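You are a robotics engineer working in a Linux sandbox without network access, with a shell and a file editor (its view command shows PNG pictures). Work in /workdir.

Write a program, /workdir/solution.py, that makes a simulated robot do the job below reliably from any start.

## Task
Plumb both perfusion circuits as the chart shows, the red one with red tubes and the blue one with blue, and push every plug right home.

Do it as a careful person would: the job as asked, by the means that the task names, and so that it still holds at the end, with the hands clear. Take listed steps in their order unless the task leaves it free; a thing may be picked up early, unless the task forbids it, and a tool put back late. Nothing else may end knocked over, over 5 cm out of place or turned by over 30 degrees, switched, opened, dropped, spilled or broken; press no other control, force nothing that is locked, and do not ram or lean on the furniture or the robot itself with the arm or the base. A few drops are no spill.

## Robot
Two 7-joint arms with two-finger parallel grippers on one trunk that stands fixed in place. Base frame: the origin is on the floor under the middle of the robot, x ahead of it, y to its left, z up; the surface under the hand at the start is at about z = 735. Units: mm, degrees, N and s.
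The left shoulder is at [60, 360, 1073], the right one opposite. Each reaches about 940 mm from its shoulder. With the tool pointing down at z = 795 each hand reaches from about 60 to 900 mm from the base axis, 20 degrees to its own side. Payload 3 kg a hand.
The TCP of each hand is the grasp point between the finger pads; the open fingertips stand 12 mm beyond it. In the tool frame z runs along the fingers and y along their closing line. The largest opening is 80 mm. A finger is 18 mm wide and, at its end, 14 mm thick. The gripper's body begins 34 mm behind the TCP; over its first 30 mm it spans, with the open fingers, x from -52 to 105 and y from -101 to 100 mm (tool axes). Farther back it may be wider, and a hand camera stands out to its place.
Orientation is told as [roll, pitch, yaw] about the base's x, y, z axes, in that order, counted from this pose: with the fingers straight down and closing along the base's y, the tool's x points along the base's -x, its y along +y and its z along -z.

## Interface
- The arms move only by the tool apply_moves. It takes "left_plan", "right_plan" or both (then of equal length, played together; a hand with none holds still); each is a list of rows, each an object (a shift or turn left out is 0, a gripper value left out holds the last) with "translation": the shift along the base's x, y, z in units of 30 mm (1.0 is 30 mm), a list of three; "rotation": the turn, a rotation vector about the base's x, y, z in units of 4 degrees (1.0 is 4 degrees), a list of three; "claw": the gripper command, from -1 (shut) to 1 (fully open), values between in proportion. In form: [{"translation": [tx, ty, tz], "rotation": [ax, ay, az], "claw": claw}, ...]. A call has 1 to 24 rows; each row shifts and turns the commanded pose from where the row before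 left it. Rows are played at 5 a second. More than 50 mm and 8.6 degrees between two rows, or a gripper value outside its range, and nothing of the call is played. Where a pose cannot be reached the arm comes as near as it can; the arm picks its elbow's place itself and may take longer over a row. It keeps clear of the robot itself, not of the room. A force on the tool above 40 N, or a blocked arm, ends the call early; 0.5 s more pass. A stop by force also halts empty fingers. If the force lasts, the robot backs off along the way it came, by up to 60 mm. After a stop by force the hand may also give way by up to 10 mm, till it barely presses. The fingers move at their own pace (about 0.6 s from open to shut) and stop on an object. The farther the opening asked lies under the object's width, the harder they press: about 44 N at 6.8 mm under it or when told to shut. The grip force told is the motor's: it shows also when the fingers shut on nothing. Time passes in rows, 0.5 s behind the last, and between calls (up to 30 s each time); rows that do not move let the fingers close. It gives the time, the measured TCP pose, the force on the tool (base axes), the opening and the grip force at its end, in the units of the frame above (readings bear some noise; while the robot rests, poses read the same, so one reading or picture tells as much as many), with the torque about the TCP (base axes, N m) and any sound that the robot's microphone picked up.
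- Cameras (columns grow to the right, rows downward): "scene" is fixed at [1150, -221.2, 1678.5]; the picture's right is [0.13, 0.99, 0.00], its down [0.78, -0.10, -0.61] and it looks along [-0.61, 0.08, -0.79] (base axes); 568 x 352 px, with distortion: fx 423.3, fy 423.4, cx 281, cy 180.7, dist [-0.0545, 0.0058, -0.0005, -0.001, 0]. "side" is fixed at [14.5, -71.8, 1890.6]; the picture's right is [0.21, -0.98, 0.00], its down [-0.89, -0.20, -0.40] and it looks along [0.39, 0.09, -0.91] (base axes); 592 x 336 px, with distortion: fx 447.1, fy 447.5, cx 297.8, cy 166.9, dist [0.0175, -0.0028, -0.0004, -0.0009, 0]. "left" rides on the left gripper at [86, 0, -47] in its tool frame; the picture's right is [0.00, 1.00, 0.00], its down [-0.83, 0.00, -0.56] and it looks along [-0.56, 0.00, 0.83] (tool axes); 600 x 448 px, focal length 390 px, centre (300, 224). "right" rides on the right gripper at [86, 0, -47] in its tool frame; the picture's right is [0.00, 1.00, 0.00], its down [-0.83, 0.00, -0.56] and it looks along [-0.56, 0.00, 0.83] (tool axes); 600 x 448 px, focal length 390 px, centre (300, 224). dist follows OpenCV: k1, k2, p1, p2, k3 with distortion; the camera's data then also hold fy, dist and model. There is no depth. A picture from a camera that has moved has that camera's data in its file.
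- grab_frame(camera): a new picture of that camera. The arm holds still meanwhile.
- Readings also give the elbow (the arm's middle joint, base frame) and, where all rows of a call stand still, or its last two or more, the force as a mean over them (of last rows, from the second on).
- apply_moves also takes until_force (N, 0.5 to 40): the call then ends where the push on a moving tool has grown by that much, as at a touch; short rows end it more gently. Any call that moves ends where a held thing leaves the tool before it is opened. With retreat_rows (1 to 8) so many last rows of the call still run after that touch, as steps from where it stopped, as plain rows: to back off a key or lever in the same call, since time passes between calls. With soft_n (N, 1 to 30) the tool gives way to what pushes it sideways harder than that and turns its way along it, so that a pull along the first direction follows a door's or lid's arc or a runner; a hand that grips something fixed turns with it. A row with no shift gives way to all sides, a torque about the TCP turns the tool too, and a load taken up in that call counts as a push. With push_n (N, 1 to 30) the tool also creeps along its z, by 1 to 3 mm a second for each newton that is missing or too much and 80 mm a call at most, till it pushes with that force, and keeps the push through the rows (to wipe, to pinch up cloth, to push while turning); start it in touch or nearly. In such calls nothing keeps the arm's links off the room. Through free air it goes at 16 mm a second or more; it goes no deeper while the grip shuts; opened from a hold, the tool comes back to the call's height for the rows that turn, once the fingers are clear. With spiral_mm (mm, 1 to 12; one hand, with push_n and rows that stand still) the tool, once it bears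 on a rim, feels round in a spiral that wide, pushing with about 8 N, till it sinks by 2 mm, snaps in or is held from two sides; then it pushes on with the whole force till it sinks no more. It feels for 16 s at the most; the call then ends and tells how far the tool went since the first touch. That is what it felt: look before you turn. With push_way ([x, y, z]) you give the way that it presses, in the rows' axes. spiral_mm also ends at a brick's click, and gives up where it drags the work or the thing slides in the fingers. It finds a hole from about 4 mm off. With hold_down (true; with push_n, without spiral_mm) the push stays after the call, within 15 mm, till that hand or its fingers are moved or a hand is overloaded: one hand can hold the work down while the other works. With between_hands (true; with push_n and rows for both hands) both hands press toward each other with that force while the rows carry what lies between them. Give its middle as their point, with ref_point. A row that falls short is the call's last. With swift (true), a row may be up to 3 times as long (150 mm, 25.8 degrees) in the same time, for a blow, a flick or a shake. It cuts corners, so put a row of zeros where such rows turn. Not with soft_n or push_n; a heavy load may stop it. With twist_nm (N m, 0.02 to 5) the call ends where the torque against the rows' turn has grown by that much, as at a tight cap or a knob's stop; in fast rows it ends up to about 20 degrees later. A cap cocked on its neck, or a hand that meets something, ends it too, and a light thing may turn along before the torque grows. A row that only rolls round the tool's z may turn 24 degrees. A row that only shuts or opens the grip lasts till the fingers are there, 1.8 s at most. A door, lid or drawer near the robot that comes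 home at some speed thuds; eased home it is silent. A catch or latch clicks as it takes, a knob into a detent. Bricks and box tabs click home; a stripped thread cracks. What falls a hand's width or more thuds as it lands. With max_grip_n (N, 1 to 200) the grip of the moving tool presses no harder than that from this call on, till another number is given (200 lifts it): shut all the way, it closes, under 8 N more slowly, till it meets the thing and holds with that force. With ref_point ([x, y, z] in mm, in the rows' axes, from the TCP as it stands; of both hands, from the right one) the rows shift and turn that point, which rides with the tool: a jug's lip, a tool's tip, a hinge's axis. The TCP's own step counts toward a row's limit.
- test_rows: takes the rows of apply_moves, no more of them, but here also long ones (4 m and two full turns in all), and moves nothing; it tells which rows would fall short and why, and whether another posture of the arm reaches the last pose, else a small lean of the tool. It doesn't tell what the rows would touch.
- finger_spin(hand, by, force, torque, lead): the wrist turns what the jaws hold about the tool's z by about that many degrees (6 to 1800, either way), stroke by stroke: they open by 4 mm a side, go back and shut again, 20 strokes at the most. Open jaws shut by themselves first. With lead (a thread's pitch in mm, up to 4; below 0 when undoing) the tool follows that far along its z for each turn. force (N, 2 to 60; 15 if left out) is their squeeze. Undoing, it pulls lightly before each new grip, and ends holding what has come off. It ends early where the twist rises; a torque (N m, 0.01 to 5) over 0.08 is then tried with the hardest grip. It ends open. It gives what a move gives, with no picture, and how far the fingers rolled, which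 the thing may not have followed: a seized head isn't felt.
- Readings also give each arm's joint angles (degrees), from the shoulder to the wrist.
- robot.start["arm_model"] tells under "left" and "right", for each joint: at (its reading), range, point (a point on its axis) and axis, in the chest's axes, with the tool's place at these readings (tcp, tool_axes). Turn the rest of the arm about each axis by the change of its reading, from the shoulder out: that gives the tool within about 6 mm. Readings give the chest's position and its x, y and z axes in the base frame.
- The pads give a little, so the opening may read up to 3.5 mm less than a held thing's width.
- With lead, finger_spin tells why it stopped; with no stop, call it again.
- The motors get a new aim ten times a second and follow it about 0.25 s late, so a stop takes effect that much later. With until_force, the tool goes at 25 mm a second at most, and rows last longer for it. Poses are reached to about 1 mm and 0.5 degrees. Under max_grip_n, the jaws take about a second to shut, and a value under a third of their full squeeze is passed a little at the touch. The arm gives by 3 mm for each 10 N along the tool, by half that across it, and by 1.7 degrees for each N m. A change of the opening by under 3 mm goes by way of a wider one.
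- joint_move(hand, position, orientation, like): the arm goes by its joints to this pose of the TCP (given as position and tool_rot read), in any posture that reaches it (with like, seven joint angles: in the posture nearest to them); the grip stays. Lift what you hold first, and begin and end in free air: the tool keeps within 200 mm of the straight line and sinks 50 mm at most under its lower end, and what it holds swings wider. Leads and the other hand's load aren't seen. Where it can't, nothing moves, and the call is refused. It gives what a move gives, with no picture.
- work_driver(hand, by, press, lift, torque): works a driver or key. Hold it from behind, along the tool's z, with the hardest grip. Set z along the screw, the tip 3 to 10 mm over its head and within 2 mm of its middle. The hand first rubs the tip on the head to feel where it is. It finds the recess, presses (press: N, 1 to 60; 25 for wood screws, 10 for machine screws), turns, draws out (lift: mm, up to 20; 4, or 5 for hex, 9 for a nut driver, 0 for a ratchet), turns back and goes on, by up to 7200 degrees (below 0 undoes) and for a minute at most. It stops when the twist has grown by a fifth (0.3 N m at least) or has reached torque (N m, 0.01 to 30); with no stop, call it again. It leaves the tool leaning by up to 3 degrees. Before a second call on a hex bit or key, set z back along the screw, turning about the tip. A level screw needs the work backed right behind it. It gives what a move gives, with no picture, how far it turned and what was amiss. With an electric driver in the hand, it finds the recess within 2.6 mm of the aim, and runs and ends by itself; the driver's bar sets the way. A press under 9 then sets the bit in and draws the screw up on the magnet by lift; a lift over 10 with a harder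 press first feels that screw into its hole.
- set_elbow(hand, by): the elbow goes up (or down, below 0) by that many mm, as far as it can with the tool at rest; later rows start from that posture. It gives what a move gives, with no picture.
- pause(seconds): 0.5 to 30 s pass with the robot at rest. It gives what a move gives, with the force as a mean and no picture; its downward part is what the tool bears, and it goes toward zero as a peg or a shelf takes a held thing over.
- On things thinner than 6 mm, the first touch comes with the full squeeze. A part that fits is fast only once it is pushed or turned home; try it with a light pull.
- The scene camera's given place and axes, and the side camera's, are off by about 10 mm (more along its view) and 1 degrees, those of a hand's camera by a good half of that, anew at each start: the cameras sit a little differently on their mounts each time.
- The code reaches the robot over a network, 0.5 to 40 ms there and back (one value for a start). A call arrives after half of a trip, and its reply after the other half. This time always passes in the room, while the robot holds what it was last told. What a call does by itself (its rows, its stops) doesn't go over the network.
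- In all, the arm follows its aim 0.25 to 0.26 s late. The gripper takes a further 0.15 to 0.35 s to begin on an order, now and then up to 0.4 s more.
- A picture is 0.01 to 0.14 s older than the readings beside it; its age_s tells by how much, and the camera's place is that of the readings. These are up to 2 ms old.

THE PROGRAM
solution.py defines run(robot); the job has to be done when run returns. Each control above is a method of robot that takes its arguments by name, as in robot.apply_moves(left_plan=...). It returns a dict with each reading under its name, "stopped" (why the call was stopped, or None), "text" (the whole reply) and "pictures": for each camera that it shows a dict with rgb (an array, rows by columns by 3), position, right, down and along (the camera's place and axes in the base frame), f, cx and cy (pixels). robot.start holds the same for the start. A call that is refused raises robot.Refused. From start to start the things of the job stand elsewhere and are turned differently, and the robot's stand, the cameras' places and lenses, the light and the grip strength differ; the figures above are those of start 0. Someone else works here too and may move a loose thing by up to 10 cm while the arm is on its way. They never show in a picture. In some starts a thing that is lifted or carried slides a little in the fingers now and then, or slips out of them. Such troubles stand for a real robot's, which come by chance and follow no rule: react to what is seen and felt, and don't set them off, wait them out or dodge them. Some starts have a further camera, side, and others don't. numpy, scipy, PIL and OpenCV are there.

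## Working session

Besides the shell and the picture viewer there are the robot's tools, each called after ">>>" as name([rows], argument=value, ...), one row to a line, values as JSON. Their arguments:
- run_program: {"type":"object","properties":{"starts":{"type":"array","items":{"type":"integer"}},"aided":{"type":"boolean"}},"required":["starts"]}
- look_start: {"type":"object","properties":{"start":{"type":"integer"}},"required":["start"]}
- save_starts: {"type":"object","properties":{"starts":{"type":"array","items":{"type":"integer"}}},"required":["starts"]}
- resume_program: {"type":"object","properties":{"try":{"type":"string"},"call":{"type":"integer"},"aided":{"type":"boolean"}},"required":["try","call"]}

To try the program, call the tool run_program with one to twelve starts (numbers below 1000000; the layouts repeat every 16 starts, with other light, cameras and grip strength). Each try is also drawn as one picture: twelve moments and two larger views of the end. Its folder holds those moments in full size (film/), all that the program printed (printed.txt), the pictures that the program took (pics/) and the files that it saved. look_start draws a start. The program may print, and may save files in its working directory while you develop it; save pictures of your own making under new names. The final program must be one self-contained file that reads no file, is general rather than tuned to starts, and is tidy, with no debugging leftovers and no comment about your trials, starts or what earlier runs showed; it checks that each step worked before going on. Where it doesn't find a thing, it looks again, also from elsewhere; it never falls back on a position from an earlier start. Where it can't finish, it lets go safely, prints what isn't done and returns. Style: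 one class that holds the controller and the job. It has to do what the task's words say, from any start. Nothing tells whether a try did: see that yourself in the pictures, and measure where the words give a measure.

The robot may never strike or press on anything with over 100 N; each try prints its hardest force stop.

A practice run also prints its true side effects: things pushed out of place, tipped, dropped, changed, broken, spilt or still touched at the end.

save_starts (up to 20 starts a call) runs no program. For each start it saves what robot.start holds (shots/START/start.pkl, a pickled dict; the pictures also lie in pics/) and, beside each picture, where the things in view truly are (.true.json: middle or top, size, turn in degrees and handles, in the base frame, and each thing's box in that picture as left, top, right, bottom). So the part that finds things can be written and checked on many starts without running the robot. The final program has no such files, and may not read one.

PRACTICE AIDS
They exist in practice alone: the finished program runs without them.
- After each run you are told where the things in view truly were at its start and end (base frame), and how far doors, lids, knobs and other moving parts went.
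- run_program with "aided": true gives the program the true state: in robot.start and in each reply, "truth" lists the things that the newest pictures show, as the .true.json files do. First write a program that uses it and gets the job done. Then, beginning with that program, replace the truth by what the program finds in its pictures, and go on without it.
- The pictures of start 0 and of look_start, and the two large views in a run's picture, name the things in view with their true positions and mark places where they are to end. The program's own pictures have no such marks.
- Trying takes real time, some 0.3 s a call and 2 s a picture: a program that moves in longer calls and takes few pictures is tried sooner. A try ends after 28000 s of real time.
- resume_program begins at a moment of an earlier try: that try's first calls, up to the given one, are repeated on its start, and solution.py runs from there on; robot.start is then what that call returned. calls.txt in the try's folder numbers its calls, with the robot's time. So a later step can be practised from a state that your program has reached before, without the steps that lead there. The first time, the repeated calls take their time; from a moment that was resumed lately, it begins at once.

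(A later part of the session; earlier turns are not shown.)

```bash
cd /workdir; cat src/p0_head.py src/p1_move.py
```

```text
"""Plumbs the red and the blue perfusion circuit, each with the arm on its side.

Places on the rig are given as (u, v, z): u away from the robot, v from the rig's middle line
out to the circuit's own side, z above the plate's foot. Headings are in degrees: 0 points at
the robot, 90 outward and 180 at the chart. A plug is told by its tip and its axis, which points
the way it goes in. A pose is a pair of the TCP's place and the tool's axes.
"""
import re
import time
from collections import Counter
from contextlib import suppress
from itertools import product, takewhile
from types import SimpleNamespace

import cv2
import numpy as np
from scipy.ndimage import map_coordinates, maximum_filter
from scipy.optimize import least_squares
from scipy.spatial.transform import Rotation

UP = np.array([0.0, 0.0, 1.0])
TOOL_DOWN = np.diag([-1.0, 1.0, -1.0])
TABLE = 735.0
SIDE = {"left": 1, "right": -1}
OTHER = {"left": "right", "right": "left"}
COLOUR = {"left": "red", "right": "blue"}

PORTS = {
    "FEED": (109.5, 185, 88), "WASTE": (-20.7, 185, 88),
    "PUMP IN": (83.6, 89, 50), "PUMP OUT": (83.6, 41, 50),
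    "TRAP IN": (-30.8, 30, 50.2), "TRAP OUT": (-30.8, 74, 50.2),
    "CHIP IN": (-115.8, 90, 42.2), "CHIP OUT": (-115.8, 146, 42.2),
}
LINKS = [("PUMP IN", "FEED"), ("PUMP OUT", "TRAP IN"), ("CHIP IN", "TRAP OUT"), ("CHIP OUT", "WASTE")]
# Ways to bring a tube's first plug in, best first: the stance, the heading along which the free end
# is laid down, the plug's tilt aloft, and how far the hand faces along that heading aloft (0 to 1).
# A stance is the heading from a port to the hand; at the pump it is the hand's roll about the plug.
LAYS = {
    "PUMP IN": [(15, 0, -35, 1), (22, 0, -35, 1), (15, 0, 0, 1)],
    "PUMP OUT": [(0, 9, -35, 1), (10, 9, -35, 1), (0, 9, 0, 1)],
    "CHIP IN": [(-60, 95, 45, 1), (-45, 95, 45, 1), (-60, 95, 0, 1), (-70, 90, 0, 0.5), (-45, 90, 45, 0.5)],
    "CHIP OUT": [(-33, 95, 45, 1), (-22, 95, 45, 1), (-40, 95, 45, 1), (-10, 95, 45, 1), (-38, 100, 0, 1),
                 (-38, 118, 0, 0), (-42, 124, 0, 0)],
}
# Where the free end then comes to lie.
LANDINGS = {"PUMP IN": (-150, 85), "PUMP OUT": (-150, 50), "CHIP IN": (-70, 265), "CHIP OUT": (-60, 310)}
STANCES = {"FEED": (100, 80, 120, 60), "WASTE": (85, 70, 100, 120), "TRAP IN": (0, -12, -25, -40),
           "TRAP OUT": (0, -12, 15, 30, 45), **{port: [lay[0] for lay in lays] for port, lays in LAYS.items()}}
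# Stops on the way down: distance from the goal, height above it, and the shares left of the tilt and the yaw.
UPRIGHT_DESCENT = ((100, 230, 1, 1), (100, 92, 1, 1), (65, 65, 0.6, 0.8), (32, 47, 0.3, 0.4), (0, 30, 0, 0))
LEVEL_DESCENT = ((135, 250, 1, 1), (135, 115, 1, 1), (70, 55, 0.4, 1), (28, 20, 0, 0.5), (22, 8, 0, 0))
TABLE_DESCENT = ((170, 280, 1, 1), (170, 170, 1, 1), (90, 90, 0.5, 1), (35, 25, 0, 1))
# Angles between a held plug and the fingers: those that suit the ports, and those that only serve to shift a tube.
SLANTS, STEEP_SLANTS = (45, 50, 40, 55, 62, 70), (80, 90, 100, 110)
# Ways to push a plug aside: the fingers' lean and the length of the stroke.
# Leaning fingers get in nearer to the rig but tend to wedge the plug, so their stroke is short.
SWEEPS = ((-8, 110), (0, 110), (10, 35), (25, 22))
# Where a hand camera looks: a place on the rig, and the distance, heading and tilt from which it does.
RIG_OUTLOOKS = (
    [((-20, 60, 50), 330, 0, 25), ((10, 90, 50), 260, -30, 48), ((-10, 110, 50), 260, 90, 40),
     ((-10, 110, 50), 250, 160, 10)],
    [((60, 140, 60), 280, 90, 15), ((-60, 110, 50), 280, -60, 20), ((50, 70, 50), 300, 10, 45)],
    [((0, 100, 50), 380, 120, 25), ((0, 100, 50), 380, -20, 35), ((0, 100, 50), 320, 60, 30)],
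)
TABLE_OUTLOOKS = [((-40, 320, 0), 400, 0, 14), ((0, 370, 0), 400, 45, 25), ((100, 340, 0), 400, 100, 15)]
SEARCH_AREAS = [(-110, 330), (130, 330), (0, 480), (-60, 130), (60, 130), (-100, 0)]
BEARINGS = [(90, 28), (-60, 22), (170, 15), (20, 25), (130, 30), (60, 10), (-20, 30), (-110, 25)]
BLOCKS = [(-155, 157, -222, 222, 10), (-140, -92, 73, 163, 21), (-128, -103, 81, 156, 42),
          (-50, -16, 15, 90, 50), (83.6, 148, 19, 112, 78)]
DRUMS = [(109.5, 185, 20, 88), (-20.7, 185, 20, 88), (109.5, 185, 25, 65), (-20.7, 185, 25, 65), (122, 65, 24, 89)]
# Balls of 60 mm radius on the arm, each as a joint and an offset along its axis.
ARM_BULGES = ((2, -90), (3, -55), (3, 55), (4, -290), (4, -150), (5, -70), (5, 70))
CAMERA_AT = np.array([86.0, 0.0, -47.0])
CAMERA_ALONG = np.array([-0.56, 0.0, 0.83])
CAMERA_TILT = 34.0
FINGER_ROW = 375
ELBOW = (40, 167)
BODY_RADIUS, BODY_HALF, TIP_AHEAD = 6.7, 11.0, 19.0
NOZZLE, PLUG_LENGTH, TUBE_LENGTH = 8.0, 38.0, 220.0
OPENING, HOVER, CARRY_HEIGHT, NEAREST_ALOFT, ENOUGH_LEEWAY = 24.0, 12.0, 1080.0, 370.0, 10.0
COST_LIMITS, ATTEMPTS = (13, 22, 40), 10


class Plumber:
    """The controller of both arms and the plumbing job."""

    def __init__(self, robot):
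        self.robot = robot
        self.reading = robot.start
        self.model = {hand: {name: np.array(value, float) for name, value in model.items()}
                      for hand, model in robot.start["arm_model"].items() if hand in SIDE}
        self.rng = np.random.default_rng(0)
        self.origin = np.array([550.0, 0.0, TABLE])
        self.turn = np.eye(3)
        self.size = 1.0
        self.mount = {hand: np.zeros(6) for hand in SIDE}
        self.balance = {}
        self.probes = self.plug_probes()
        self.aim = {hand: self.pose(hand) for hand in SIDE}
        self.heard = []
        self.seated = set()
        self.proud = {}
        self.loose = {hand: [] for hand in SIDE}
        self.in_sight = []
        self.trail = []
        self.shunned = []
        self.grasps_tried = []
        self.lays_tried = Counter()
        self.port_offset = {key: np.zeros(3) for key in product(SIDE, PORTS)}

    @staticmethod
    def unit(v):
        return v / np.maximum(np.linalg.norm(v, axis=-1, keepdims=True), 1e-9)

    def place(self, hand, uvz):
        """Base coordinates of a place on the side of this hand's circuit."""
        return self.origin + (np.asarray(uvz, float) * [1, SIDE[hand], 1]) @ self.turn.T

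    def local(self, hand, point):
        return (point - self.origin) @ self.turn * [1, SIDE[hand], 1]

    def heading(self, hand, degrees):
        a = np.radians(degrees)
        return self.turn @ [-np.cos(a), SIDE[hand] * np.sin(a), 0]

    def port(self, hand, name):
        """The middle of a port's mouth and the way into it."""
        way = self.turn[:, 0] if name.startswith("PUMP") else -UP
        return self.place(hand, self.size * np.array(PORTS[name])) + self.port_offset[hand, name], way


    # ------------------------------------------------------------------ the arms' geometry

    @staticmethod
    def spin(axis, degrees):
        return Rotation.from_rotvec(np.radians(degrees) * axis).as_matrix()

    @staticmethod
    def tool_axes(axis, side, slant):
        """The tool that holds a plug of this axis at a slant to its fingers, with the camera on that side."""
        a = np.radians(slant)
        x, z = np.sin(a) * axis + np.cos(a) * side, np.cos(a) * axis - np.sin(a) * side
        return np.stack([x, np.cross(z, x), z], 1)

    @staticmethod
    def subdivide(poses, step=25.0, angle=6.0):
        """The path through these poses, without the first, in steps of at most that length and angle."""
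        path = []
        for (p0, r0), (p1, r1) in zip(poses, poses[1:]):
            turn = Rotation.from_matrix(r1 @ r0.T).as_rotvec()
            count = int(max(np.linalg.norm(p1 - p0) / step, np.degrees(np.linalg.norm(turn)) / angle)) + 1
            shares = np.arange(1, count + 1)[:, None] / count
            path += zip(p0 + shares * (p1 - p0), Rotation.from_rotvec(shares * turn).as_matrix() @ r0)
        return path

    @staticmethod
    def hand_shape(opening):
        """Balls (x, y, z, radius) that outline the fingers, the gripper, its camera and the wrist."""
        balls = [(x * (9 + (12 - z) / 25), side * (opening / 2 + y * (14 + (12 - z) / 4)), z, (12 - z) / 25)
                 for x, side, y, z in [*product((-1, 1), (-1, 1), (0, 1), (12, 7, 2, -10, -22, -34)),
                                       *product((-0.5, 0, 0.5), (-1, 1), (0, 1), [12]),
                                       *product((-1, 1), (-1, 1), (0.33, 0.67), [12])]]
        balls += [(side * x, y, z, 13) for side, y in product((-1, 1), range(-90, 91, 15))
                  for x, z in ((12, -45), (12, -68), (21, -100) if abs(y) < 50 else (12, -90))]
        balls += [(-44, y, z, 11) for y, z in product((-10, 10), (-58, -79))]
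        balls += [(x, y, z, 5) for y, (x, z) in product((-15, 0, 15), ((97, -53), (113, -75), (93, -88), (77, -66)))]
        balls += [(60, 0, -88, 14), (0, 70, -132, 25)] + [(0, 0, z, 52) for z in (-150, -200, -250)]
        return np.array(balls)

    def outer_distance(self, points):
        """Signed distance to the chart, the wall on the right and the things on the next table to the left."""
        u, v, z = np.moveaxis((points - self.origin) @ self.turn, -1, 0)
        chart = np.max([0.87 * (168 + 0.57 * z - u), np.abs(v) - 360, z - 275, 22 - z], axis=0)
        return np.min([chart, v + 650, np.maximum(655 - v, z - 200)], axis=0)

    def room_distance(self, points, aloft=False):
        """Signed distance to all that an arm must not touch; aloft, also to wherever tubes may be."""
        u, v, z = np.moveaxis((points - self.origin) @ self.turn, -1, 0)
        arm_feet = np.maximum(np.hypot(points[..., 0] - 60, np.abs(points[..., 1]) - 360) - 75, z - 400)
        distance = np.minimum(self.outer_distance(points), arm_feet)
        if aloft:
            arches = 175 if self.seated else 100
            return np.min([distance, z - 40, np.max([np.abs(u) - 170, np.abs(v) - 240, z - arches], axis=0)], axis=0)
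        for key in self.seated:
            mouth, way = self.port(*key)
            spine = mouth + np.clip((points - mouth) @ way, -25, 0)[..., None] * way
            distance = np.minimum(distance, np.linalg.norm(points - spine, axis=-1) - BODY_RADIUS)
        return np.minimum(distance, self.rig_distance(points))

    def clearance(self, poses, opening, aloft=False):
        """How far the hand stays from the room at each of these poses."""
        balls = self.hand_shape(opening)
        places, turns = map(np.array, zip(*poses))
        points = places[:, None] + balls[:, :3] @ turns.transpose(0, 2, 1)
        return (self.room_distance(points, aloft) - balls[:, 3]).min(1)

    def chain(self, hand, q):
        """For a batch of joint angles: the TCP, the tool's axes, and each joint's place and axis."""
        model, chest = self.model[hand], np.array(self.reading["chest position"])
        turn, shift, joints, axes = np.tile(np.eye(3), (len(q), 1, 1)), chest, [], []
        for point, axis, angle in zip(model["point"], self.unit(model["axis"]), (q - model["at"]).T):
            joints.append(turn @ point + shift)
            axes.append(turn @ axis)
            turn = turn @ Rotation.from_rotvec(np.radians(angle)[:, None] * axis).as_matrix()
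            shift = joints[-1] - turn @ point
        return turn @ model["tcp"] + shift, turn @ model["tool_axes"].T, np.stack(joints, 1), np.stack(axes, 1)

    def converge(self, hand, q, pose, rounds, shy=0.0):
        """Steps joint angles toward a pose as the robot does; shy ones also shrink from their limits.

        Gives the angles and their leeway in degrees, which is negative where the pose isn't reached.
        """
        low, high = self.model[hand]["range"].T
        for i in range(rounds):
            tcp, tool, joints, axes = self.chain(hand, q)
            skew = pose[1] @ tool.transpose(0, 2, 1)
            miss = np.c_[(pose[0] - tcp) / 300, Rotation.from_matrix(skew).as_rotvec()]
            jacobian = np.concatenate([np.cross(axes, tcp[:, None] - joints) / 300, axes], 2)
            gram = jacobian.transpose(0, 2, 1) @ jacobian + 1e-3 * np.eye(6)
            urge = np.radians(np.maximum(low + 35 - q, 0) ** 2 - np.maximum(q - high + 35, 0) ** 2) / 35
            urge = urge * shy * (i < rounds - 3)
            rest = np.linalg.solve(gram, (miss - (urge[:, None] @ jacobian)[:, 0])[..., None])
            step = np.degrees(urge + (jacobian @ rest)[..., 0])
            q = np.clip(q + step * 20 / np.maximum(np.abs(step).max(1, keepdims=True), 20), low, high)
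        leeway = np.minimum(np.minimum(q - low, high - q).min(1), 150 * np.sqrt(np.linalg.eigvalsh(gram)[:, 0]))
        leeway = np.min([leeway, self.arm_clearance(joints, axes) / 2, 155 - np.abs(q[:, 4]),
                         2 * (q[:, 3] - ELBOW[0]), 2 * (ELBOW[1] - q[:, 3]),
                         *(np.abs(q - refused).max(1) - 15 for refused in self.shunned)], axis=0)
        return q, np.where(np.linalg.norm(miss, axis=1) < 0.015, leeway, -1)

    def arm_clearance(self, joints, axes):
        """How far the forearm stays from the room, and the bulges of the links from what stands round the rig."""
        forearm = joints[:, 3:4] + np.linspace(0, 1, 4)[:, None] * (joints[:, 4:5] - joints[:, 3:4])
        bulges = np.stack([joints[:, joint] + offset * axes[:, joint] for joint, offset in ARM_BULGES], 1)
        return np.minimum(self.room_distance(forearm).min(1) - 75, self.outer_distance(bulges).min(1) - 60)

    def posture(self, hand, before, guided=(), after=()):
        """How the arm best follows a path, or None if it cannot.

        On the guided stretch the joints are told where to go; before and after it the robot moves them least.
        Gives the first joint angles, the guided poses each with its angles, and the least leeway on the way.
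        """
        now = self.angles(hand)
        seeds = [0, 0, 0, 120, 0, 60, -45] + self.rng.normal(size=(48, 7)) * [55, 35, 55, 15, 55, 25, 90]
        seeds = np.clip(np.r_[[now] * 2, seeds], *self.model[hand]["range"].T)
        q, leeway = self.converge(hand, seeds, before[0], 30, np.arange(len(seeds))[:, None] % 2)
        track = q[:, None]
        legs = (self.subdivide(before, 40, 10), self.subdivide([before[-1], *guided], 100, 22),
                self.subdivide([[*before, *guided][-1], *after], 40, 10))
        for pose, shy in [(pose, shy) for leg, shy in zip(legs, (0, 0.2, 0)) for pose in leg]:
            track, leeway = track[leeway > 0], leeway[leeway > 0]
            if not len(track):
                return None
            q, here = self.converge(hand, track[:, -1], pose, 7 if shy else 3, shy)
            jerk = np.abs(q - track[:, -1]).max(1)
            track, leeway = np.concatenate([track, q[:, None]], 1), np.min([leeway, here, 60 - jerk], axis=0)
        awkward = 0.03 * np.abs(track[:, 0, [2, 4]]).sum(1) + 0.02 * np.linalg.norm(track[:, 0] - now, axis=1)
        best = np.argmax(np.minimum(leeway, 18) + np.minimum(leeway, 6) - awkward - 100 * (leeway <= 0))
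        if leeway[best] <= 0:
            return None
        return SimpleNamespace(q=track[best, 0], leeway=leeway[best],
                               waypoints=list(zip(track[best, 1 + len(legs[0]):], legs[1])))

    def reachable(self, hand, poses):
        """As much of a path as the arm can follow from its present posture, but its first leg in any case."""
        q, steps = self.angles(hand)[None], self.subdivide([self.aim[hand]] + poses, 15)
        first_leg = len(self.subdivide([self.aim[hand], poses[0]], 15))
        for count, pose in enumerate(steps):
            q, (leeway,) = self.converge(hand, q, pose, 3)
            if leeway < 3 and count >= first_leg:
                return steps[:count]
        return steps

    # ------------------------------------------------------------------ moving

    def act(self, name, **arguments):
        """Calls the robot, keeps its readings and notes what its microphone heard."""
        reply = getattr(self.robot, name)(**arguments)
        if "time" in reply:
            self.reading = reply
        self.heard += re.findall(r"snap|pop", " ".join(re.findall(r"heard: (.*)", reply["text"])))
        return reply

    def pose(self, hand):
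        turn = Rotation.from_euler("xyz", self.reading[hand + "_tool_rot"], degrees=True).as_matrix()
        return np.array(self.reading[hand + "_position"], float), turn @ TOOL_DOWN

    def angles(self, hand):
        return np.array(self.reading[hand + "_joint angles"], float)

    def set_claw(self, hand, opening):
        self.act("apply_moves", **{hand + "_plan": [{"claw": opening / 40 - 1}]})
        return self.reading[hand + "_grip_width"]

    def follow(self, hand, poses, step=25.0, **options):
        """Moves the tool straight from pose to pose; gives how far short of the last one it ends."""
        path = [self.aim[hand]] + self.subdivide([self.aim[hand]] + poses, step)
        rows = [{"translation": ((p1 - p0) / 30).tolist(),
                 "rotation": (Rotation.from_matrix(r1 @ r0.T).as_rotvec(degrees=True) / 4).tolist()}
                for (p0, r0), (p1, r1) in zip(path, path[1:])] + [{}]
        stopped = any(self.act("apply_moves", **{hand + "_plan": rows[i:i + 24]}, **options)["stopped"]
                      for i in range(0, len(rows), 24))
        shortfall = np.linalg.norm(self.pose(hand)[0] - path[-1][0])
        self.aim[hand] = self.pose(hand) if stopped or shortfall > 6 else path[-1]
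        return shortfall

    def move(self, hand, poses, slack=6.0):
        if self.follow(hand, poses, 18) > slack:
            raise RuntimeError("the hand did not get where it was sent")

    def route(self, hand, goal, first_try):
        """The postures through which the joints can swing to the goal clear of the room and the tubes, if any."""
        now, (low, high) = self.angles(hand), self.model[hand]["range"].T
        other_hand = self.pose(OTHER[hand])[0]

        def sweep(vias):
            q = np.concatenate([np.linspace(now, vias, 12, False, axis=1), np.linspace(vias, goal, 13, axis=1)], 1)
            tcp, tool, joints, axes = self.chain(hand, q.reshape(-1, 7))
            box = np.c_[tcp - np.minimum(tcp[0], tcp[-1]) + [50, 200, 50], np.maximum(tcp[0], tcp[-1]) + 200 - tcp]
            gaps = np.min([self.clearance(zip(tcp, tool), 40, aloft=True), self.arm_clearance(joints, axes) - 12,
                           box.min(1), np.linalg.norm(tcp - other_hand, axis=1) - 280], axis=0)
            places = np.concatenate([q, tcp.reshape(len(q), -1, 3) / 3], 2)
            return gaps.reshape(len(q), -1), np.linalg.norm(np.diff(places, axis=1), axis=2)

        def score(vias):
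            gaps, strides = sweep(vias)
            intrusion = np.maximum(12 - gaps, 0)
            cramp = np.maximum(12 - np.minimum(vias - low, high - vias), 0).sum(1)
            return -(strides * (1 + (intrusion[:, 1:] + intrusion[:, :-1]) / 4)).sum(1) - 100 * cramp

        via = (now + goal) / 2
        if first_try and sweep(via[None])[0].min() > 5:
            return [goal]
        via = self.climb(score, via + self.rng.normal(size=7) * 25 * (not first_try), [30] * 7, 7 if first_try else 4)
        gaps = sweep(via[None])[0][0]
        return [via, goal] if gaps.min() > min(gaps[0], gaps[-1], 0) - 10 else []

    def joint_move(self, hand, q, pose):
        """Moves the joints straight to these angles at this pose; gives why the move was stopped, or None."""
        tool_rot = Rotation.from_matrix(pose[1] @ TOOL_DOWN).as_euler("xyz", degrees=True)
        stopped = self.act("joint_move", hand=hand, position=pose[0].tolist(), orientation=tool_rot.tolist(),
                           like=q.tolist())["stopped"]
        self.aim[hand] = self.pose(hand) if stopped else pose
        return stopped

    def swing(self, hand, goal, pose=None):
        """Moves the joints to these angles, in stages that keep the tool on its way; False if one is refused."""
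        now = self.angles(hand)
        stages = np.linspace(now, goal, int(np.abs(goal - now)[:6].max() / 80) + 2)[1:]
        poses = list(zip(*self.chain(hand, stages)[:2]))
        for stage in zip(stages, poses[:-1] + [pose or poses[-1]]):
            origin = self.angles(hand), self.aim[hand]
            try:
                stopped = self.joint_move(hand, *stage)
                if "blocked" in str(stopped):
                    self.joint_move(hand, *origin)
            except self.robot.Refused:
                return False
            self.trail.append(origin)
            if stopped:
                raise RuntimeError("the arm was stopped on its way")
        return True

    def travel(self, hand, pose, q):
        """Goes through free air to a pose in that posture; if there is no way, shuns the posture and gives False."""
        for attempt in range(4):
            route = self.route(hand, q, attempt == 0)
            if route and all(self.swing(hand, via) for via in route[:-1]) and self.swing(hand, q, pose):
                return True
        self.shunned.append(q)
        return False

    def go(self, hand, pose):
        """Goes through free air to a pose in whichever posture suits it; False if it is out of reach."""
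        arms = takewhile(bool, (self.posture(hand, [pose]) for _ in range(3)))
        return any(self.travel(hand, pose, arm.q) for arm in arms)

    def holds(self, hand):
        return 2 < self.reading[hand + "_grip_width"] < 17

    def carry(self, hand, waypoints, slack=6.0):
        """Takes the held plug through poses, each with the joint angles to have there or with None."""
        for q, pose in waypoints:
            if q is None or not self.swing(hand, q, pose):
                self.trail.append((None, self.aim[hand]))
                self.move(hand, [pose], slack)
            if not self.holds(hand):
                raise RuntimeError("the plug slipped out of the fingers")
```

```bash
cd /workdir; cat src/p2_see.py src/p3_plug.py
```

```text
    # ------------------------------------------------------------------ pictures

    def view(self, camera, picture):
        """A picture with its brightness and with how red and how blue each pixel is."""
        rgb = picture["rgb"].astype(np.float32) + 6
        if camera not in self.balance:
            grey = np.median((rgb / rgb.mean(2, keepdims=True))[rgb.min(2) > 60], axis=0)
            self.balance[camera] = (1 / grey).astype(np.float32)
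        r, g, b = (rgb * self.balance[camera]).transpose(2, 0, 1)
        tint = {"red": np.clip((0.85 - np.maximum(g, b) / r) / 0.38, 0, 1),
                "blue": np.clip((0.85 - r / b) / 0.35, 0, 1) * (b > g)}
        return SimpleNamespace(
            camera=camera, value=rgb.max(2), tint=tint, coloured=np.maximum(*tint.values()),
            eye=np.array(picture["position"], float),
            axes=np.stack([picture["right"], picture["down"], picture["along"]], 1),
            f=picture["f"], centre=np.array([picture["cx"], picture["cy"]]),
            k1=picture["dist"][0] if "dist" in picture else 0.0)

    def optics(self, view):
        """Where the camera truly was, and its axes."""
        mount = self.mount.get(view.camera, np.zeros(6))
        return view.eye + view.axes @ mount[:3], view.axes @ Rotation.from_rotvec(mount[3:]).as_matrix()

    def project(self, view, points):
        eye, axes = self.optics(view)
        q = (points - eye) @ axes
        xy = q[..., :2] / np.maximum(q[..., 2:], 1.0)
        if view.k1:
            xy = xy * (1 + view.k1 * np.minimum((xy ** 2).sum(-1, keepdims=True), 1))
        return xy * view.f + view.centre

    def sample(self, view, image, points):
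        pixel = self.project(view, points)
        return map_coordinates(image, [pixel[..., 1], pixel[..., 0]], order=1)

    def in_frame(self, view, points, border=6):
        x, y = np.moveaxis(self.project(view, points), -1, 0)
        return (x > border) & (x < view.value.shape[1] - border) & (y > border) & (y < FINGER_ROW)

    # ------------------------------------------------------------------ the rig

    def match_rig(self, views):
        """Places the rig roughly, by its coloured caps, pump heads, traps and chip holders."""
        marks = [(u + 12 * np.cos(a), v + 12 * np.sin(a), 87)
                 for u, v in ((109, 185), (-21, 185), (122, 65)) for a in np.arange(6) * np.pi / 3]
        marks += [(u, v, 50) for u in (-42, -22) for v in (22, 42, 62, 82)]
        marks += [(-134, v, 21) for v in (80, 100, 120, 140, 156)]

        def best(xs, ys, yaws, blur):
            grid = np.array(list(product(xs, ys, yaws)), float)
            turns = Rotation.from_rotvec(np.radians(grid[:, 2:]) * UP).as_matrix()
            score = 0
            for hand, view in product(SIDE, views):
                points = np.einsum("nij,mj->nmi", turns, np.array(marks) * [1, SIDE[hand], 1])
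                points += np.c_[grid[:, :2], np.full(len(grid), TABLE)][:, None]
                tint = cv2.GaussianBlur(view.tint[COLOUR[hand]], (0, 0), blur * view.f / 500)
                score = score + self.sample(view, tint, points).mean(1)
            return grid[np.argmax(score)]

        x, y, yaw = best(range(350, 800, 15), range(-350, 351, 15), range(-30, 31, 6), 5)
        x, y, yaw = best(x + np.arange(-15, 16, 3), y + np.arange(-15, 16, 3), yaw + np.arange(-6, 7), 2)
        self.origin = np.array([x, y, TABLE])
        self.turn = Rotation.from_rotvec(np.radians(yaw) * UP).as_matrix()

    def port_patch(self, view, key, reach):
        """The face round a port, seen square on: its points, brightness and likeness to a dark hole."""
        mouth, way = self.port(*key)
        if not self.in_frame(view, mouth) or self.unit(mouth - self.optics(view)[0]) @ way < 0.4:
            return None
        steps = np.arange(-reach - 6, reach + 6.1, 0.5)
        across = self.turn[:, 1]
        points = mouth + steps[:, None, None] * across + steps[None, :, None] * np.cross(way, across)
        value = self.sample(view, view.value, points)
        smooth = cv2.GaussianBlur(value, (0, 0), 1.6)
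        ring = np.min([np.roll(smooth, (round(9 * np.cos(a)), round(9 * np.sin(a))), (0, 1))
                       for a in np.arange(12) * np.pi / 6], axis=0)
        hole = np.clip(1 - (smooth + 10) / (ring + 10), 0, 1)
        return points, value, np.pad(hole[12:-12, 12:-12], 12)

    def sight_ports(self, view, reach):
        """The pixels of the open ports that lie within reach (mm) of where they are expected."""
        patches = {key: self.port_patch(view, key, reach) for key in self.port_offset
                   if reach < 10 or not key[1].startswith("PUMP")}
        patches = {key: patch for key, patch in patches.items() if patch}
        if not patches:
            return []
        votes = sum(maximum_filter(np.minimum(hole, 0.4), 13) for _, _, hole in patches.values())
        rows, columns = np.indices(votes.shape)
        i, j = np.unravel_index(np.argmax(cv2.GaussianBlur(votes, (0, 0), 3)), votes.shape)
        agreed = np.hypot(rows - i, columns - j) < 14
        sightings = []
        for key, (points, value, hole) in patches.items():
            i, j = np.unravel_index(np.argmax(hole * agreed), hole.shape)
            if hole[i, j] < 0.2:
                continue
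            for _ in range(3):
                disc = np.hypot(rows - i, columns - j) < 8
                low, high = value[disc].min(), np.percentile(value[disc], 75)
                weight = np.clip((high - value) / (high - low + 1) - 0.35, 0, 0.3) * disc + 1e-9
                i, j = np.average(rows, weights=weight), np.average(columns, weights=weight)
            sightings.append((view, key, self.project(view, np.average(points.reshape(-1, 3), 0, weight.ravel()))))
        return sightings

    def adjust(self, sightings, port_slack):
        """Fits the rig's pose, the ports and both camera mounts; returns each sighting's miss in pixels."""
        keys = list(self.port_offset)
        groups = {}
        for view, key, pixel in sightings:
            groups.setdefault(id(view), (view, [], []))
            groups[id(view)][1].append(key)
            groups[id(view)][2].append(pixel)
        slack = np.r_[1e3, 1e3, 1, 1, 0.01, np.tile([8, 8, 15, 0.02, 0.02, 0.02], 2), [port_slack] * 3 * len(keys)]

        def misses(x):
            self.origin = x[:3] + TABLE * UP
            self.turn = Rotation.from_rotvec(x[3] * UP).as_matrix()
            self.size = 1 + x[4]
            self.mount = dict(zip(SIDE, x[5:17].reshape(2, 6)))
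            self.port_offset = dict(zip(keys, x[17:].reshape(-1, 3)))
            mouths = {key: self.port(*key)[0] for key in keys}
            return np.concatenate([self.project(view, np.array([mouths[key] for key in seen])) - pixels
                                   for view, seen, pixels in groups.values()])

        start = np.r_[self.origin - TABLE * UP, Rotation.from_matrix(self.turn).as_rotvec()[2], self.size - 1,
                      np.ravel(list(self.mount.values())), np.zeros(3 * len(keys))]
        fit = least_squares(lambda x: np.r_[misses(x).ravel() / 0.3, x / slack], start,
                            loss="soft_l1", x_scale=np.minimum(slack, 5), max_nfev=25)
        return np.linalg.norm(misses(fit.x), axis=1)

    def calibrate(self, views):
        """Measures the ports and the camera mounts; True if every port was seen and all agrees."""
        for reach, port_slack in ((28, 0.05), (7, 0.05), (3, 0.15)):
            sightings = [s for view in views for s in self.sight_ports(view, reach)]
            if len(sightings) < 20:
                return False
            good = [s for s, miss in zip(sightings, self.adjust(sightings, port_slack)) if miss < 1]
        return (len(good) > 0.7 * len(sightings) and {key for _, key, _ in good} == set(self.port_offset)
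                and all(sum(view.camera == hand for view, _, _ in good) >= 14 for hand in SIDE))

    # ------------------------------------------------------------------ plugs in pictures

    @staticmethod
    def plug_probes():
        """Pairs of points just inside and outside the coloured outline of a plug.

        Each row: along the axis, across it, round an end's rim as seen from behind and from ahead,
        a step toward the tip in the picture, and a weight that is positive where colour is due.
        """
        probes = []
        for step, inside in product((0.7, 2.2), (1, -1)):
            for side in (1, -1):
                probes += [(t, side * (BODY_RADIUS - inside * step), 0, 0, 0, inside) for t in (-9, -5, 0, 5, 9)]
                probes.append((BODY_HALF, side * 4.4, 4.8, 4.0, -inside * step, 1.5 * inside))
                probes.append((-BODY_HALF, side * 4.8, -1.0, -4.4, inside * step, inside))
                probes.append((-23, side * (2.0 - inside * step), 0, 0, 0, inside))
            probes.append((BODY_HALF, 0, 6.5, -2.0, -inside * step, 1.5 * inside))
            probes.append((-BODY_HALF, 0, 3.5, -6.5, inside * step, 3 * inside))
            probes.append((-19, 0, 2.0, -2.5, -inside * step, 3 * inside))
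        return np.array(probes)

    def plug_likeness(self, view, colour, centres, axes):
        """How well plugs with these body centres and axes match the picture, from -1 to 1."""
        along, across, rim_behind, rim_ahead, step, weight = self.probes.T[:, :, None]
        ray = self.unit(centres - self.optics(view)[0])
        side = self.unit(np.cross(ray, axes))
        from_behind = (ray * axes).sum(1)[:, None, None] > 0
        rim = np.where(from_behind, rim_behind, -rim_ahead)
        points = (centres[:, None] + along * axes[:, None] + across * side[:, None]
                  + rim * np.cross(side, axes)[:, None] + step * np.cross(side, ray)[:, None])
        tint = self.sample(view, view.tint[colour], points)
        return (2 * tint - 1) @ weight[:, 0] / np.abs(weight).sum()

    def climb(self, score, start, spread, rounds=10):
        """Maximises a batched score by sampling ever closer round the best guesses."""
        mean, scatter = np.array(start, float), np.diag(spread)
        for _ in range(rounds):
            tries = mean + self.rng.normal(size=(160, len(scatter))) @ scatter
            tries[0] = mean
            best = tries[np.argsort(score(tries))[-20:]]
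            scatter = (best - mean) / np.sqrt(len(best))
            mean = best.mean(0)
        return mean

    def fit_plug(self, views, colour, centre, axis=None):
        """The plug that best fits the pictures near this guess, or None if under two of them show the place."""
        views = [view for view in views if self.in_frame(view, centre, 18)]
        if len(views) < 2:
            return None

        def score(x):
            centres, axes = x[:, :3], self.unit(x[:, 3:])
            spine = centres[:, None] + np.array([[-7], [7], [TIP_AHEAD]]) * axes[:, None]
            sunk = np.maximum([6.3, 6.3, 1] - self.rig_distance(spine), 0).max(1)
            return np.mean([self.plug_likeness(view, colour, centres, axes) for view in views], 0) - 0.08 * sunk

        if axis is None:
            axes = self.unit(self.rng.normal(size=(1500, 3)) * [1, 1, 0.5] - 0.2 * UP)
            tries = np.c_[centre + axes * self.rng.normal(0, 2.5, (len(axes), 1)), axes]
            tries = tries[np.argsort(-score(tries))]
            starts = [tries[0], tries[np.argmax(tries[:, 3:] @ tries[0, 3:] < 0.3)]]
        else:
            starts = [np.r_[centre, axis]]
        found = np.array([self.climb(score, x, [2, 2, 2, 0.2, 0.2, 0.3], 6) for x in starts])
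        x = found[np.argmax(score(found))]
        x = self.climb(score, np.r_[x[:3], self.unit(x[3:])], [0.7, 0.7, 1, 0.08, 0.08, 0.15], 8)
        centre, axis = x[:3], self.unit(x[3:])
        fits = [self.plug_likeness(view, colour, centre[None], axis[None])[0] for view in views]
        return SimpleNamespace(centre=centre, axis=axis, tip=centre + TIP_AHEAD * axis,
                               fit=sorted(fits)[-2], last_fit=fits[-1])

    def find_plugs(self, views, colour):
        """All plugs of this colour that show in at least two of the pictures."""
        thickness = []
        for view in views:
            mask = cv2.morphologyEx((view.tint[colour] > 0.5).astype(np.uint8), cv2.MORPH_CLOSE, np.ones((2, 2)))
            thickness.append(cv2.GaussianBlur(cv2.distanceTransform(mask, cv2.DIST_L2, 5), (0, 0), 1.5))

        def bodylike(view, depth_map, points):
            radius = self.sample(view, depth_map, points) * ((points - view.eye) @ view.axes[:, 2]) / view.f
            return np.clip(1 - np.abs(radius - 6.3) / 4.5, 0, 1)

        seeds = []
        heights = TABLE + np.arange(3, 110, 1.5)
        for view, depth_map in zip(views, thickness):
            eye, axes = self.optics(view)
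            peaks = (depth_map >= maximum_filter(depth_map, 9)) & (depth_map > 2.5)
            for y, x in np.argwhere(peaks[:FINGER_ROW]):
                ray = axes @ np.r_[([x, y] - view.centre) / view.f, 1]
                if ray[2] > -0.2:
                    continue
                points = eye + ((heights - eye[2]) / ray[2])[:, None] * ray
                likeness = np.sort([bodylike(*pair, points) for pair in zip(views, thickness)], axis=0)
                merit = likeness.sum(0) * (likeness[-2] > 0.45) * (self.rig_distance(points) > 3.5)
                tops = (merit > 0) & (merit >= maximum_filter(merit, 13))
                seeds += zip(merit[tops], points[tops])
        plugs, tried = [], []
        for _, point in sorted(seeds, key=lambda seed: -seed[0]):
            if len(tried) >= 60 or any(np.linalg.norm(point - other) < 6 for other in tried):
                continue
            tried.append(point)
            plug = self.fit_plug(views, colour, point)
            if plug and plug.fit > 0.42 and self.rig_distance(plug.centre) > 3.5:
                plugs.append(plug)
                tried.append(plug.centre)
        plugs.sort(key=lambda plug: -plug.fit)
        return [plug for i, plug in enumerate(plugs)
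                if all(np.linalg.norm(plug.centre - other.centre) > 11 for other in plugs[:i])]

    def rig_distance(self, points):
        """Signed distance to the table, the rig's plate and the parts on it."""
        u, v, z = np.moveaxis((points - self.origin) @ self.turn, -1, 0)
        v = np.abs(v)

        def solid(outside, top):
            above = z - top
            return np.hypot(np.maximum(outside, 0), np.maximum(above, 0)) + np.minimum(np.maximum(outside, above), 0)

        distance = z
        for u0, u1, v0, v1, top in BLOCKS:
            distance = np.minimum(distance, solid(np.max([u0 - u, u - u1, v0 - v, v - v1], axis=0), top))
        for u0, v0, radius, top in DRUMS:
            distance = np.minimum(distance, solid(np.hypot(u - u0, v - v0) - radius, top))
        return distance
```

```bash
cd /workdir; cat src/p4_plan.py
```

```text
    # ------------------------------------------------------------------ planning

    def grasps(self, plugs, views, slants):
        """The poses in which the fingers can close on a plug's body without touching the room, with their costs.

        The hand may be rolled about the plug, or askew to it so that the fingers turn it as they close.
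        """
        twists = [(0, 0)] + [(sign * roll, sign * skew) for sign in (1, -1)
                             for roll, skew in ((12, 0), (30, 0), (55, 0), (85, 0), (0, 15), (0, 30))]
        options = []
        for plug, slant, (roll, skew) in product(plugs, slants, twists):
            grasp = self.grasp(plug, self.spin(plug.axis, roll) @ (UP - 0.1 * self.turn[:, 0]), slant, skew)
            if grasp:
                grasp.cost += abs(slant - 46) / 5 + abs(roll) / 10 + abs(skew) / 2
                grasp.cost += self.crowding(grasp, views) + self.staleness(grasp.pose)
                options.append(grasp)
        return options

    def crowding(self, grasp, views):
        """The cost of the tubes and the other plugs that lie where the fingers are to go."""
        place, turn = grasp.pose
        beside = np.array([grasp.plug.centre + t * grasp.axis + sign * (y + abs(grasp.skew) / 5) * turn[:, 1]
                           for t, y, sign in product(range(-15, 4, 3), range(10, 27, 2), (1, -1))])
        clutter = np.median([self.sample(view, view.coloured, beside) for view in views], 0).mean()
        fingers = place + self.hand_shape(grasp.opening)[:, :3] @ turn.T
        gaps = [np.linalg.norm(fingers - other.centre - t * other.axis, axis=1).min() - BODY_RADIUS
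                for other in self.in_sight if other is not grasp.plug for t in (-7, 0, 7)]
        return 100 * clutter + 4 * (1 - min([1, *gaps]))

    def staleness(self, pose):
        """The cost of coming to a pose at or near those which were tried since the last plug went in."""
        return sum(3 + 3 * (np.abs(turn - pose[1]).max() < 0.12) for place, turn in self.grasps_tried
                   if np.linalg.norm(place - pose[0]) < 25)

    def grasp(self, plug, side, slant, skew):
        """The deepest free grasp of a plug with the camera on that side of it, or None."""
        side = self.unit(side - plug.axis * (side @ plug.axis))
        axis = self.spin(side, skew) @ plug.axis
        turn, tip = self.tool_axes(axis, side, slant), plug.centre + TIP_AHEAD * axis
        sin, cos = np.sin(np.radians(slant)), np.cos(np.radians(slant))
        bites = np.arange(9, 3, -0.5)
        places = tip - (NOZZLE + 3.7 + 9 * sin + 12 * cos) * axis + (9 * abs(cos) + 12 * sin - bites)[:, None] * side
        poses, opening = [(place, turn) for place in places], OPENING + abs(skew) / 2.5
        free = np.minimum(self.clearance(poses, opening), self.clearance(poses, 12)) > 0.7
        if not free.any():
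            return None
        return SimpleNamespace(plug=plug, tip=tip, axis=axis, side=side, slant=slant, skew=skew, opening=opening,
                               pose=poses[np.argmax(free)], cost=2 * max(5 - bites[np.argmax(free)], 0))

    @staticmethod
    def grip_at(grasp, pose):
        """Where the plug lies in the tool once the fingers have closed in this pose and centred it."""
        axis, squeezed_ahead = grasp.axis @ pose[1], 0.17 * abs(grasp.skew)
        return SimpleNamespace(tip=(grasp.tip - pose[0]) @ pose[1] * [1, 0, 1] + squeezed_ahead * axis,
                               slant=np.degrees(np.arctan2(axis[0], axis[2])))

    def holding(self, grip, tip, axis, side):
        """The pose that brings the held plug to this place and axis."""
        turn = self.tool_axes(axis, side, grip.slant)
        return tip - turn @ grip.tip, turn

    def stance(self, hand, port, degrees):
        """A port's mouth, the way into it and the side of it on which the camera is to be."""
        mouth, way = self.port(hand, port)
        if port.startswith("PUMP"):
            return mouth, way, self.spin(way, SIDE[hand] * degrees) @ UP
        return mouth, way, self.heading(hand, degrees)

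    def exit_path(self, hand, pose, righting=35):
        """From a pose at a plug back along the fingers, then up into free air, more upright and off the shoulder."""
        place, turn = pose
        back = place - 55 * turn[:, 2]
        reach = (back - self.model[hand]["point"][0]) * [1, 1, 0]
        foot = back + max(NEAREST_ALOFT - np.linalg.norm(reach), 0) * self.unit(reach)
        upright = self.spin(np.cross(turn[:, 2], -UP), righting) @ turn
        poses = [(foot + height * UP, upright) for height in range(45, 260, 15)]
        free = self.clearance(poses, OPENING, aloft=True)
        return [(back, turn), (back + 25 * UP, turn), poses[np.argmax(free > min(15, free.max() - 5))]]

    def lifting(self, grasp, pitch):
        """Peels a tube off the table, tipping the plug up so that whatever lies across the tube slides off."""
        place, turn = grasp.pose
        ahead = self.unit(grasp.plug.axis * [1, 1, 0])
        top = CARRY_HEIGHT - place[2]
        return [(place + share * top * UP - back * ahead, self.spin(np.cross(ahead, UP), tip * pitch) @ turn)
                for share, back, tip in ((0.12, 5, 0.1), (0.45, 55, 0.7), (0.8, 120, 1), (1, 130, 1))]

    def lowering(self, hand, stance, grip, lay, stops=None):
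        """Brings a tube's first plug down before its goal, so that the free end comes to lie on the lay's heading.

        The tube trails behind the hand, which turns to its stance only once the table holds the free end.
        """
        (mouth, way, side), (_, tail, tilt, facing_tail) = stance, lay
        facing, usual_stops = (side, UPRIGHT_DESCENT) if way[2] < -0.5 else (way, LEVEL_DESCENT)
        out = self.heading(hand, tail)
        yaw = facing_tail * np.angle(complex(*-out[:2]) / complex(*facing[:2]), deg=True)
        poses = []
        for away, height, tilt_share, yaw_share in stops or usual_stops:
            lean = self.spin(UP, yaw_share * yaw) @ self.spin(np.cross(facing, UP), tilt_share * tilt)
            poses.append(self.holding(grip, mouth + away * out + height * UP, lean @ way, lean @ side))
        return poses + [self.holding(grip, mouth - HOVER * way, way, side)]

    def arches(self, hand, anchor, stance, grip, start):
        """Ever higher paths that swing a tube's second plug round the seated end to its port, with the tube slack."""
        mouth, way, side = stance
        root, end = self.tube_root(hand, anchor), self.holding(grip, mouth - 30 * way, way, side)
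        collar = grip.tip - PLUG_LENGTH * np.array([np.sin(np.radians(grip.slant)), 0, np.cos(np.radians(grip.slant))])
        first, last = (place + turn @ collar - root for place, turn in (start, end))
        flat_first, flat_last = complex(*first[:2]), complex(*last[:2])
        yaw = np.angle(complex(*end[1][:2, 1]) / complex(*start[1][:2, 1]), deg=True)
        pitch = Rotation.from_matrix(self.spin(UP, -yaw) @ end[1] @ start[1].T).as_rotvec(degrees=True)
        share = np.linspace(0, 1, 13)[1:]
        left, turned = (1 - share) ** 2, share ** 2 * (3 - 2 * share)
        radius = abs(flat_last) + left * (abs(flat_first) - abs(flat_last))
        flat = radius * np.exp(1j * (np.angle(flat_first) + turned * np.angle(flat_last / flat_first)))
        turns = [self.spin(UP, part * yaw) @ self.spin(pitch, part) @ start[1] for part in turned]
        for rise in (35, 55, 80):
            height = last[2] + left * (first[2] - last[2]) + rise * np.sin(np.pi * share ** 0.7)
            if np.hypot(radius, height).max() < max(TUBE_LENGTH - 15, np.linalg.norm(first)):
                poses = [(root + at - turn @ collar, turn) for at, turn in zip(np.c_[flat.real, flat.imag, height], turns)]
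                yield poses + [self.holding(grip, mouth - HOVER * way, way, side)]

    def tube_root(self, hand, port):
        """Where the tube leaves the plug that is seated in this port."""
        mouth, way = self.port(hand, port)
        return mouth - (PLUG_LENGTH - NOZZLE) * way

    def carrying(self, hand, stance, grip, paths):
        """The first of these paths to a port that is free, with the way in and out again; else None."""
        mouth, way, side = stance
        home = self.holding(grip, mouth + NOZZLE * way, way, side)
        leaving = [home] + self.exit_path(hand, home)[:2]
        if self.clearance([home] + self.subdivide(leaving, 10), OPENING).min() < 1:
            return None
        for path in paths:
            steps = self.subdivide(path, 15)
            tips = np.array([place + turn @ grip.tip for place, turn in steps])
            if self.clearance(steps, 12).min() > 3 and self.room_distance(tips).min() > 6:
                return SimpleNamespace(stance=stance, path=path, leaving=leaving)
        return None

    @staticmethod
    def choose(options, assess):
        """Assesses (cost, option) pairs, cheapest first; gives the plan with the best leeway for its cost, or None."""
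        best = None
        for cost, option in sorted(options, key=lambda pair: pair[0])[:150]:
            if best and best.merit > ENOUGH_LEEWAY - cost - 2:
                break
            plan = assess(*option)
            if plan and plan.leeway > 1.5:
                plan.merit = min(plan.leeway, ENOUGH_LEEWAY) - cost
                best = plan if best is None or plan.merit > best.merit else best
        return best

    def taking(self, hand, grasp, onward, guided=(), after=(), righting=35):
        """The plan to come down to a grasp and go on along a path, or None if the way down is not free."""
        approach = self.exit_path(hand, grasp.pose, righting)[::-1] + [grasp.pose]
        if self.clearance(self.subdivide(approach, 15), grasp.opening).min() < 0.5:
            return None
        arm = self.posture(hand, approach + onward, guided, after)
        return arm and SimpleNamespace(**vars(arm), grasp=grasp, approach=approach)

    def plan_lift(self, hand, grasps):
        """The best of these grasps for lifting a loose tube, or None; tubes near the rig go first."""
        def assess(grasp, pitch):
            lift = self.lifting(grasp, pitch)
            free = self.clearance(self.subdivide([grasp.pose] + lift, 15), 12).min() > 1
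            plan = self.taking(hand, grasp, lift) if free else None
            return plan and SimpleNamespace(**vars(plan), pitch=pitch)

        return self.choose([(grasp.cost + (45 - pitch) / 10 + self.local(hand, grasp.tip)[1] / 50, (grasp, pitch))
                            for grasp, pitch in product(grasps, (45, 25, 0))], assess)

    def sweeping(self, hand, plug, along, lean, length, camera_side):
        """Where shut fingers start to push a plug outward, square to that line, and their stroke; or None."""
        out = self.unit(np.cross(along, UP))
        out *= np.sign(out @ self.heading(hand, 90))
        turn, ahead = self.tool_axes(-UP, camera_side * out, camera_side * lean), plug.axis * [1, 1, 0]
        beside = plug.centre - 18 * camera_side * turn[:, 0] - 4 * ahead
        poses = [(beside - back * turn[:, 2], turn) for back in range(4, 11 + lean // 5)]
        free = self.clearance(poses, 0) > 1.8
        start, stroke = poses[np.argmax(free)], length * (out - 0.2 * ahead)
        path = self.subdivide([start, (start[0] + stroke, turn)], 15)
        if not free.any() or self.clearance(path, 0).min() < 1:
            return None
        met = [other for other in self.in_sight if other is not plug
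               and any(np.linalg.norm(other.centre - place) < 40 for place, _ in [start, *path])]
        return SimpleNamespace(pose=start, opening=0, stroke=stroke, end=path[-1],
                               cost=2 + lean / 5 + 22 * bool(met) + 1.5 * self.staleness(start))

    def plan_sweep(self, hand, plugs, limit):
        """The best way to push one of these plugs away from the rig's side at a cost under the limit, or None."""
        edge = self.turn[:, 0]
        pushes = [self.sweeping(hand, plug, along, lean, length, camera_side) for plug in plugs
                  if 190 < self.local(hand, plug.centre)[1] < 340 and abs(plug.axis @ edge) > 0.6
                  for along, (lean, length), camera_side in product((plug.axis, edge), SWEEPS, (1, -1))]
        return self.choose([(push.cost + push.pose[0] @ edge / 50, (push,)) for push in pushes if push and push.cost < limit],
                           lambda push: self.taking(hand, push, [push.end]))

    def port_lays(self, hand, port):
        """The ways to lower a plug to this port, with their costs; those tried before cost more."""
        return [(i + 2.5 * self.lays_tried[hand, lay], (self.stance(hand, port, lay[0]), lay))
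                for i, lay in enumerate(LAYS[port])]

    def table_lays(self, hand):
        """The ways to lay a tube down on a free lane of the table, with their costs."""
        lanes = np.array([self.local(hand, plug.centre)[1] for plug in self.loose[hand]])
        return [(abs(v - 420) / 40 + 4 * np.sum(np.abs(lanes - v) < 40) + 2.5 * self.lays_tried[hand, (v, tail, tilt, 1)],
                 ((self.place(hand, (u, v, 13)), -self.heading(hand, tail), UP), (v, tail, tilt, 1), TABLE_DESCENT))
                for v, (u, tail), tilt in product((380, 420, 460, 500), ((140, 0), (-140, 180)), (-30, 0))]

    def plan_lowering(self, hand, grip, lays):
        """The best of these ways to bring a tube's first plug down from aloft, or None."""
        def assess(stance, lay, stops=None):
            route = self.carrying(hand, stance, grip, [self.lowering(hand, stance, grip, lay, stops)])
            arm = route and self.posture(hand, route.path[:1], route.path[1:], route.leaving)
            return arm and SimpleNamespace(**vars(arm), **vars(route), lay=lay)

        return self.choose(lays, assess)

    def plan_fetch(self, hand, grasps, lays):
        """The best of these grasps for lifting a loose tube and bringing it down in one of these ways, or None."""
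        plan = self.plan_lift(hand, grasps)
        while plan and not self.plan_lowering(hand, self.grip_at(plan.grasp, plan.grasp.pose), lays):
            grasps = [grasp for grasp in grasps if grasp.slant != plan.grasp.slant]
            plan = self.plan_lift(hand, grasps)
        return plan

    def plan_arch(self, hand, port, anchor, grasps):
        """The best of these grasps from which the arm can bring a tube's second plug to its port, or None."""
        def assess(grasp, degrees):
            stance = self.stance(hand, port, degrees)
            grip = self.grip_at(grasp, grasp.pose)
            route = self.carrying(hand, stance, grip, self.arches(hand, anchor, stance, grip, grasp.pose))
            plan = route and self.taking(hand, grasp, route.path[:1], route.path[1:], route.leaving)
            return plan and SimpleNamespace(**vars(plan), **vars(route))

        return self.choose([(grasp.cost + 1.5 * i, (grasp, degrees))
                            for grasp, (i, degrees) in product(grasps, enumerate(STANCES[port]))], assess)

    def plan_regrasp(self, hand, port, proud, lays):
        """The best way to take the plug that stands in this port and, given lays, to draw its tube up; or None."""
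        def assess(stance, lay=None):
            mouth, way, side = stance
            grasp = self.grasp(SimpleNamespace(centre=mouth - (BODY_HALF + proud) * way, axis=way), side, SLANTS[0], 0)
            if grasp is None:
                return None
            grip = self.grip_at(grasp, grasp.pose)
            path = self.lowering(hand, stance, grip, lay)[::-1] if lay else [self.holding(grip, mouth, way, side)]
            plan = self.taking(hand, grasp, path[:1], path[1:]) or self.taking(hand, grasp, path[:1], path[1:], (), 0)
            return plan and SimpleNamespace(**vars(plan), stance=stance, path=path)

        return self.choose(lays or [(i, (self.stance(hand, port, degrees),)) for i, degrees in enumerate(STANCES[port])],
                           assess)
```

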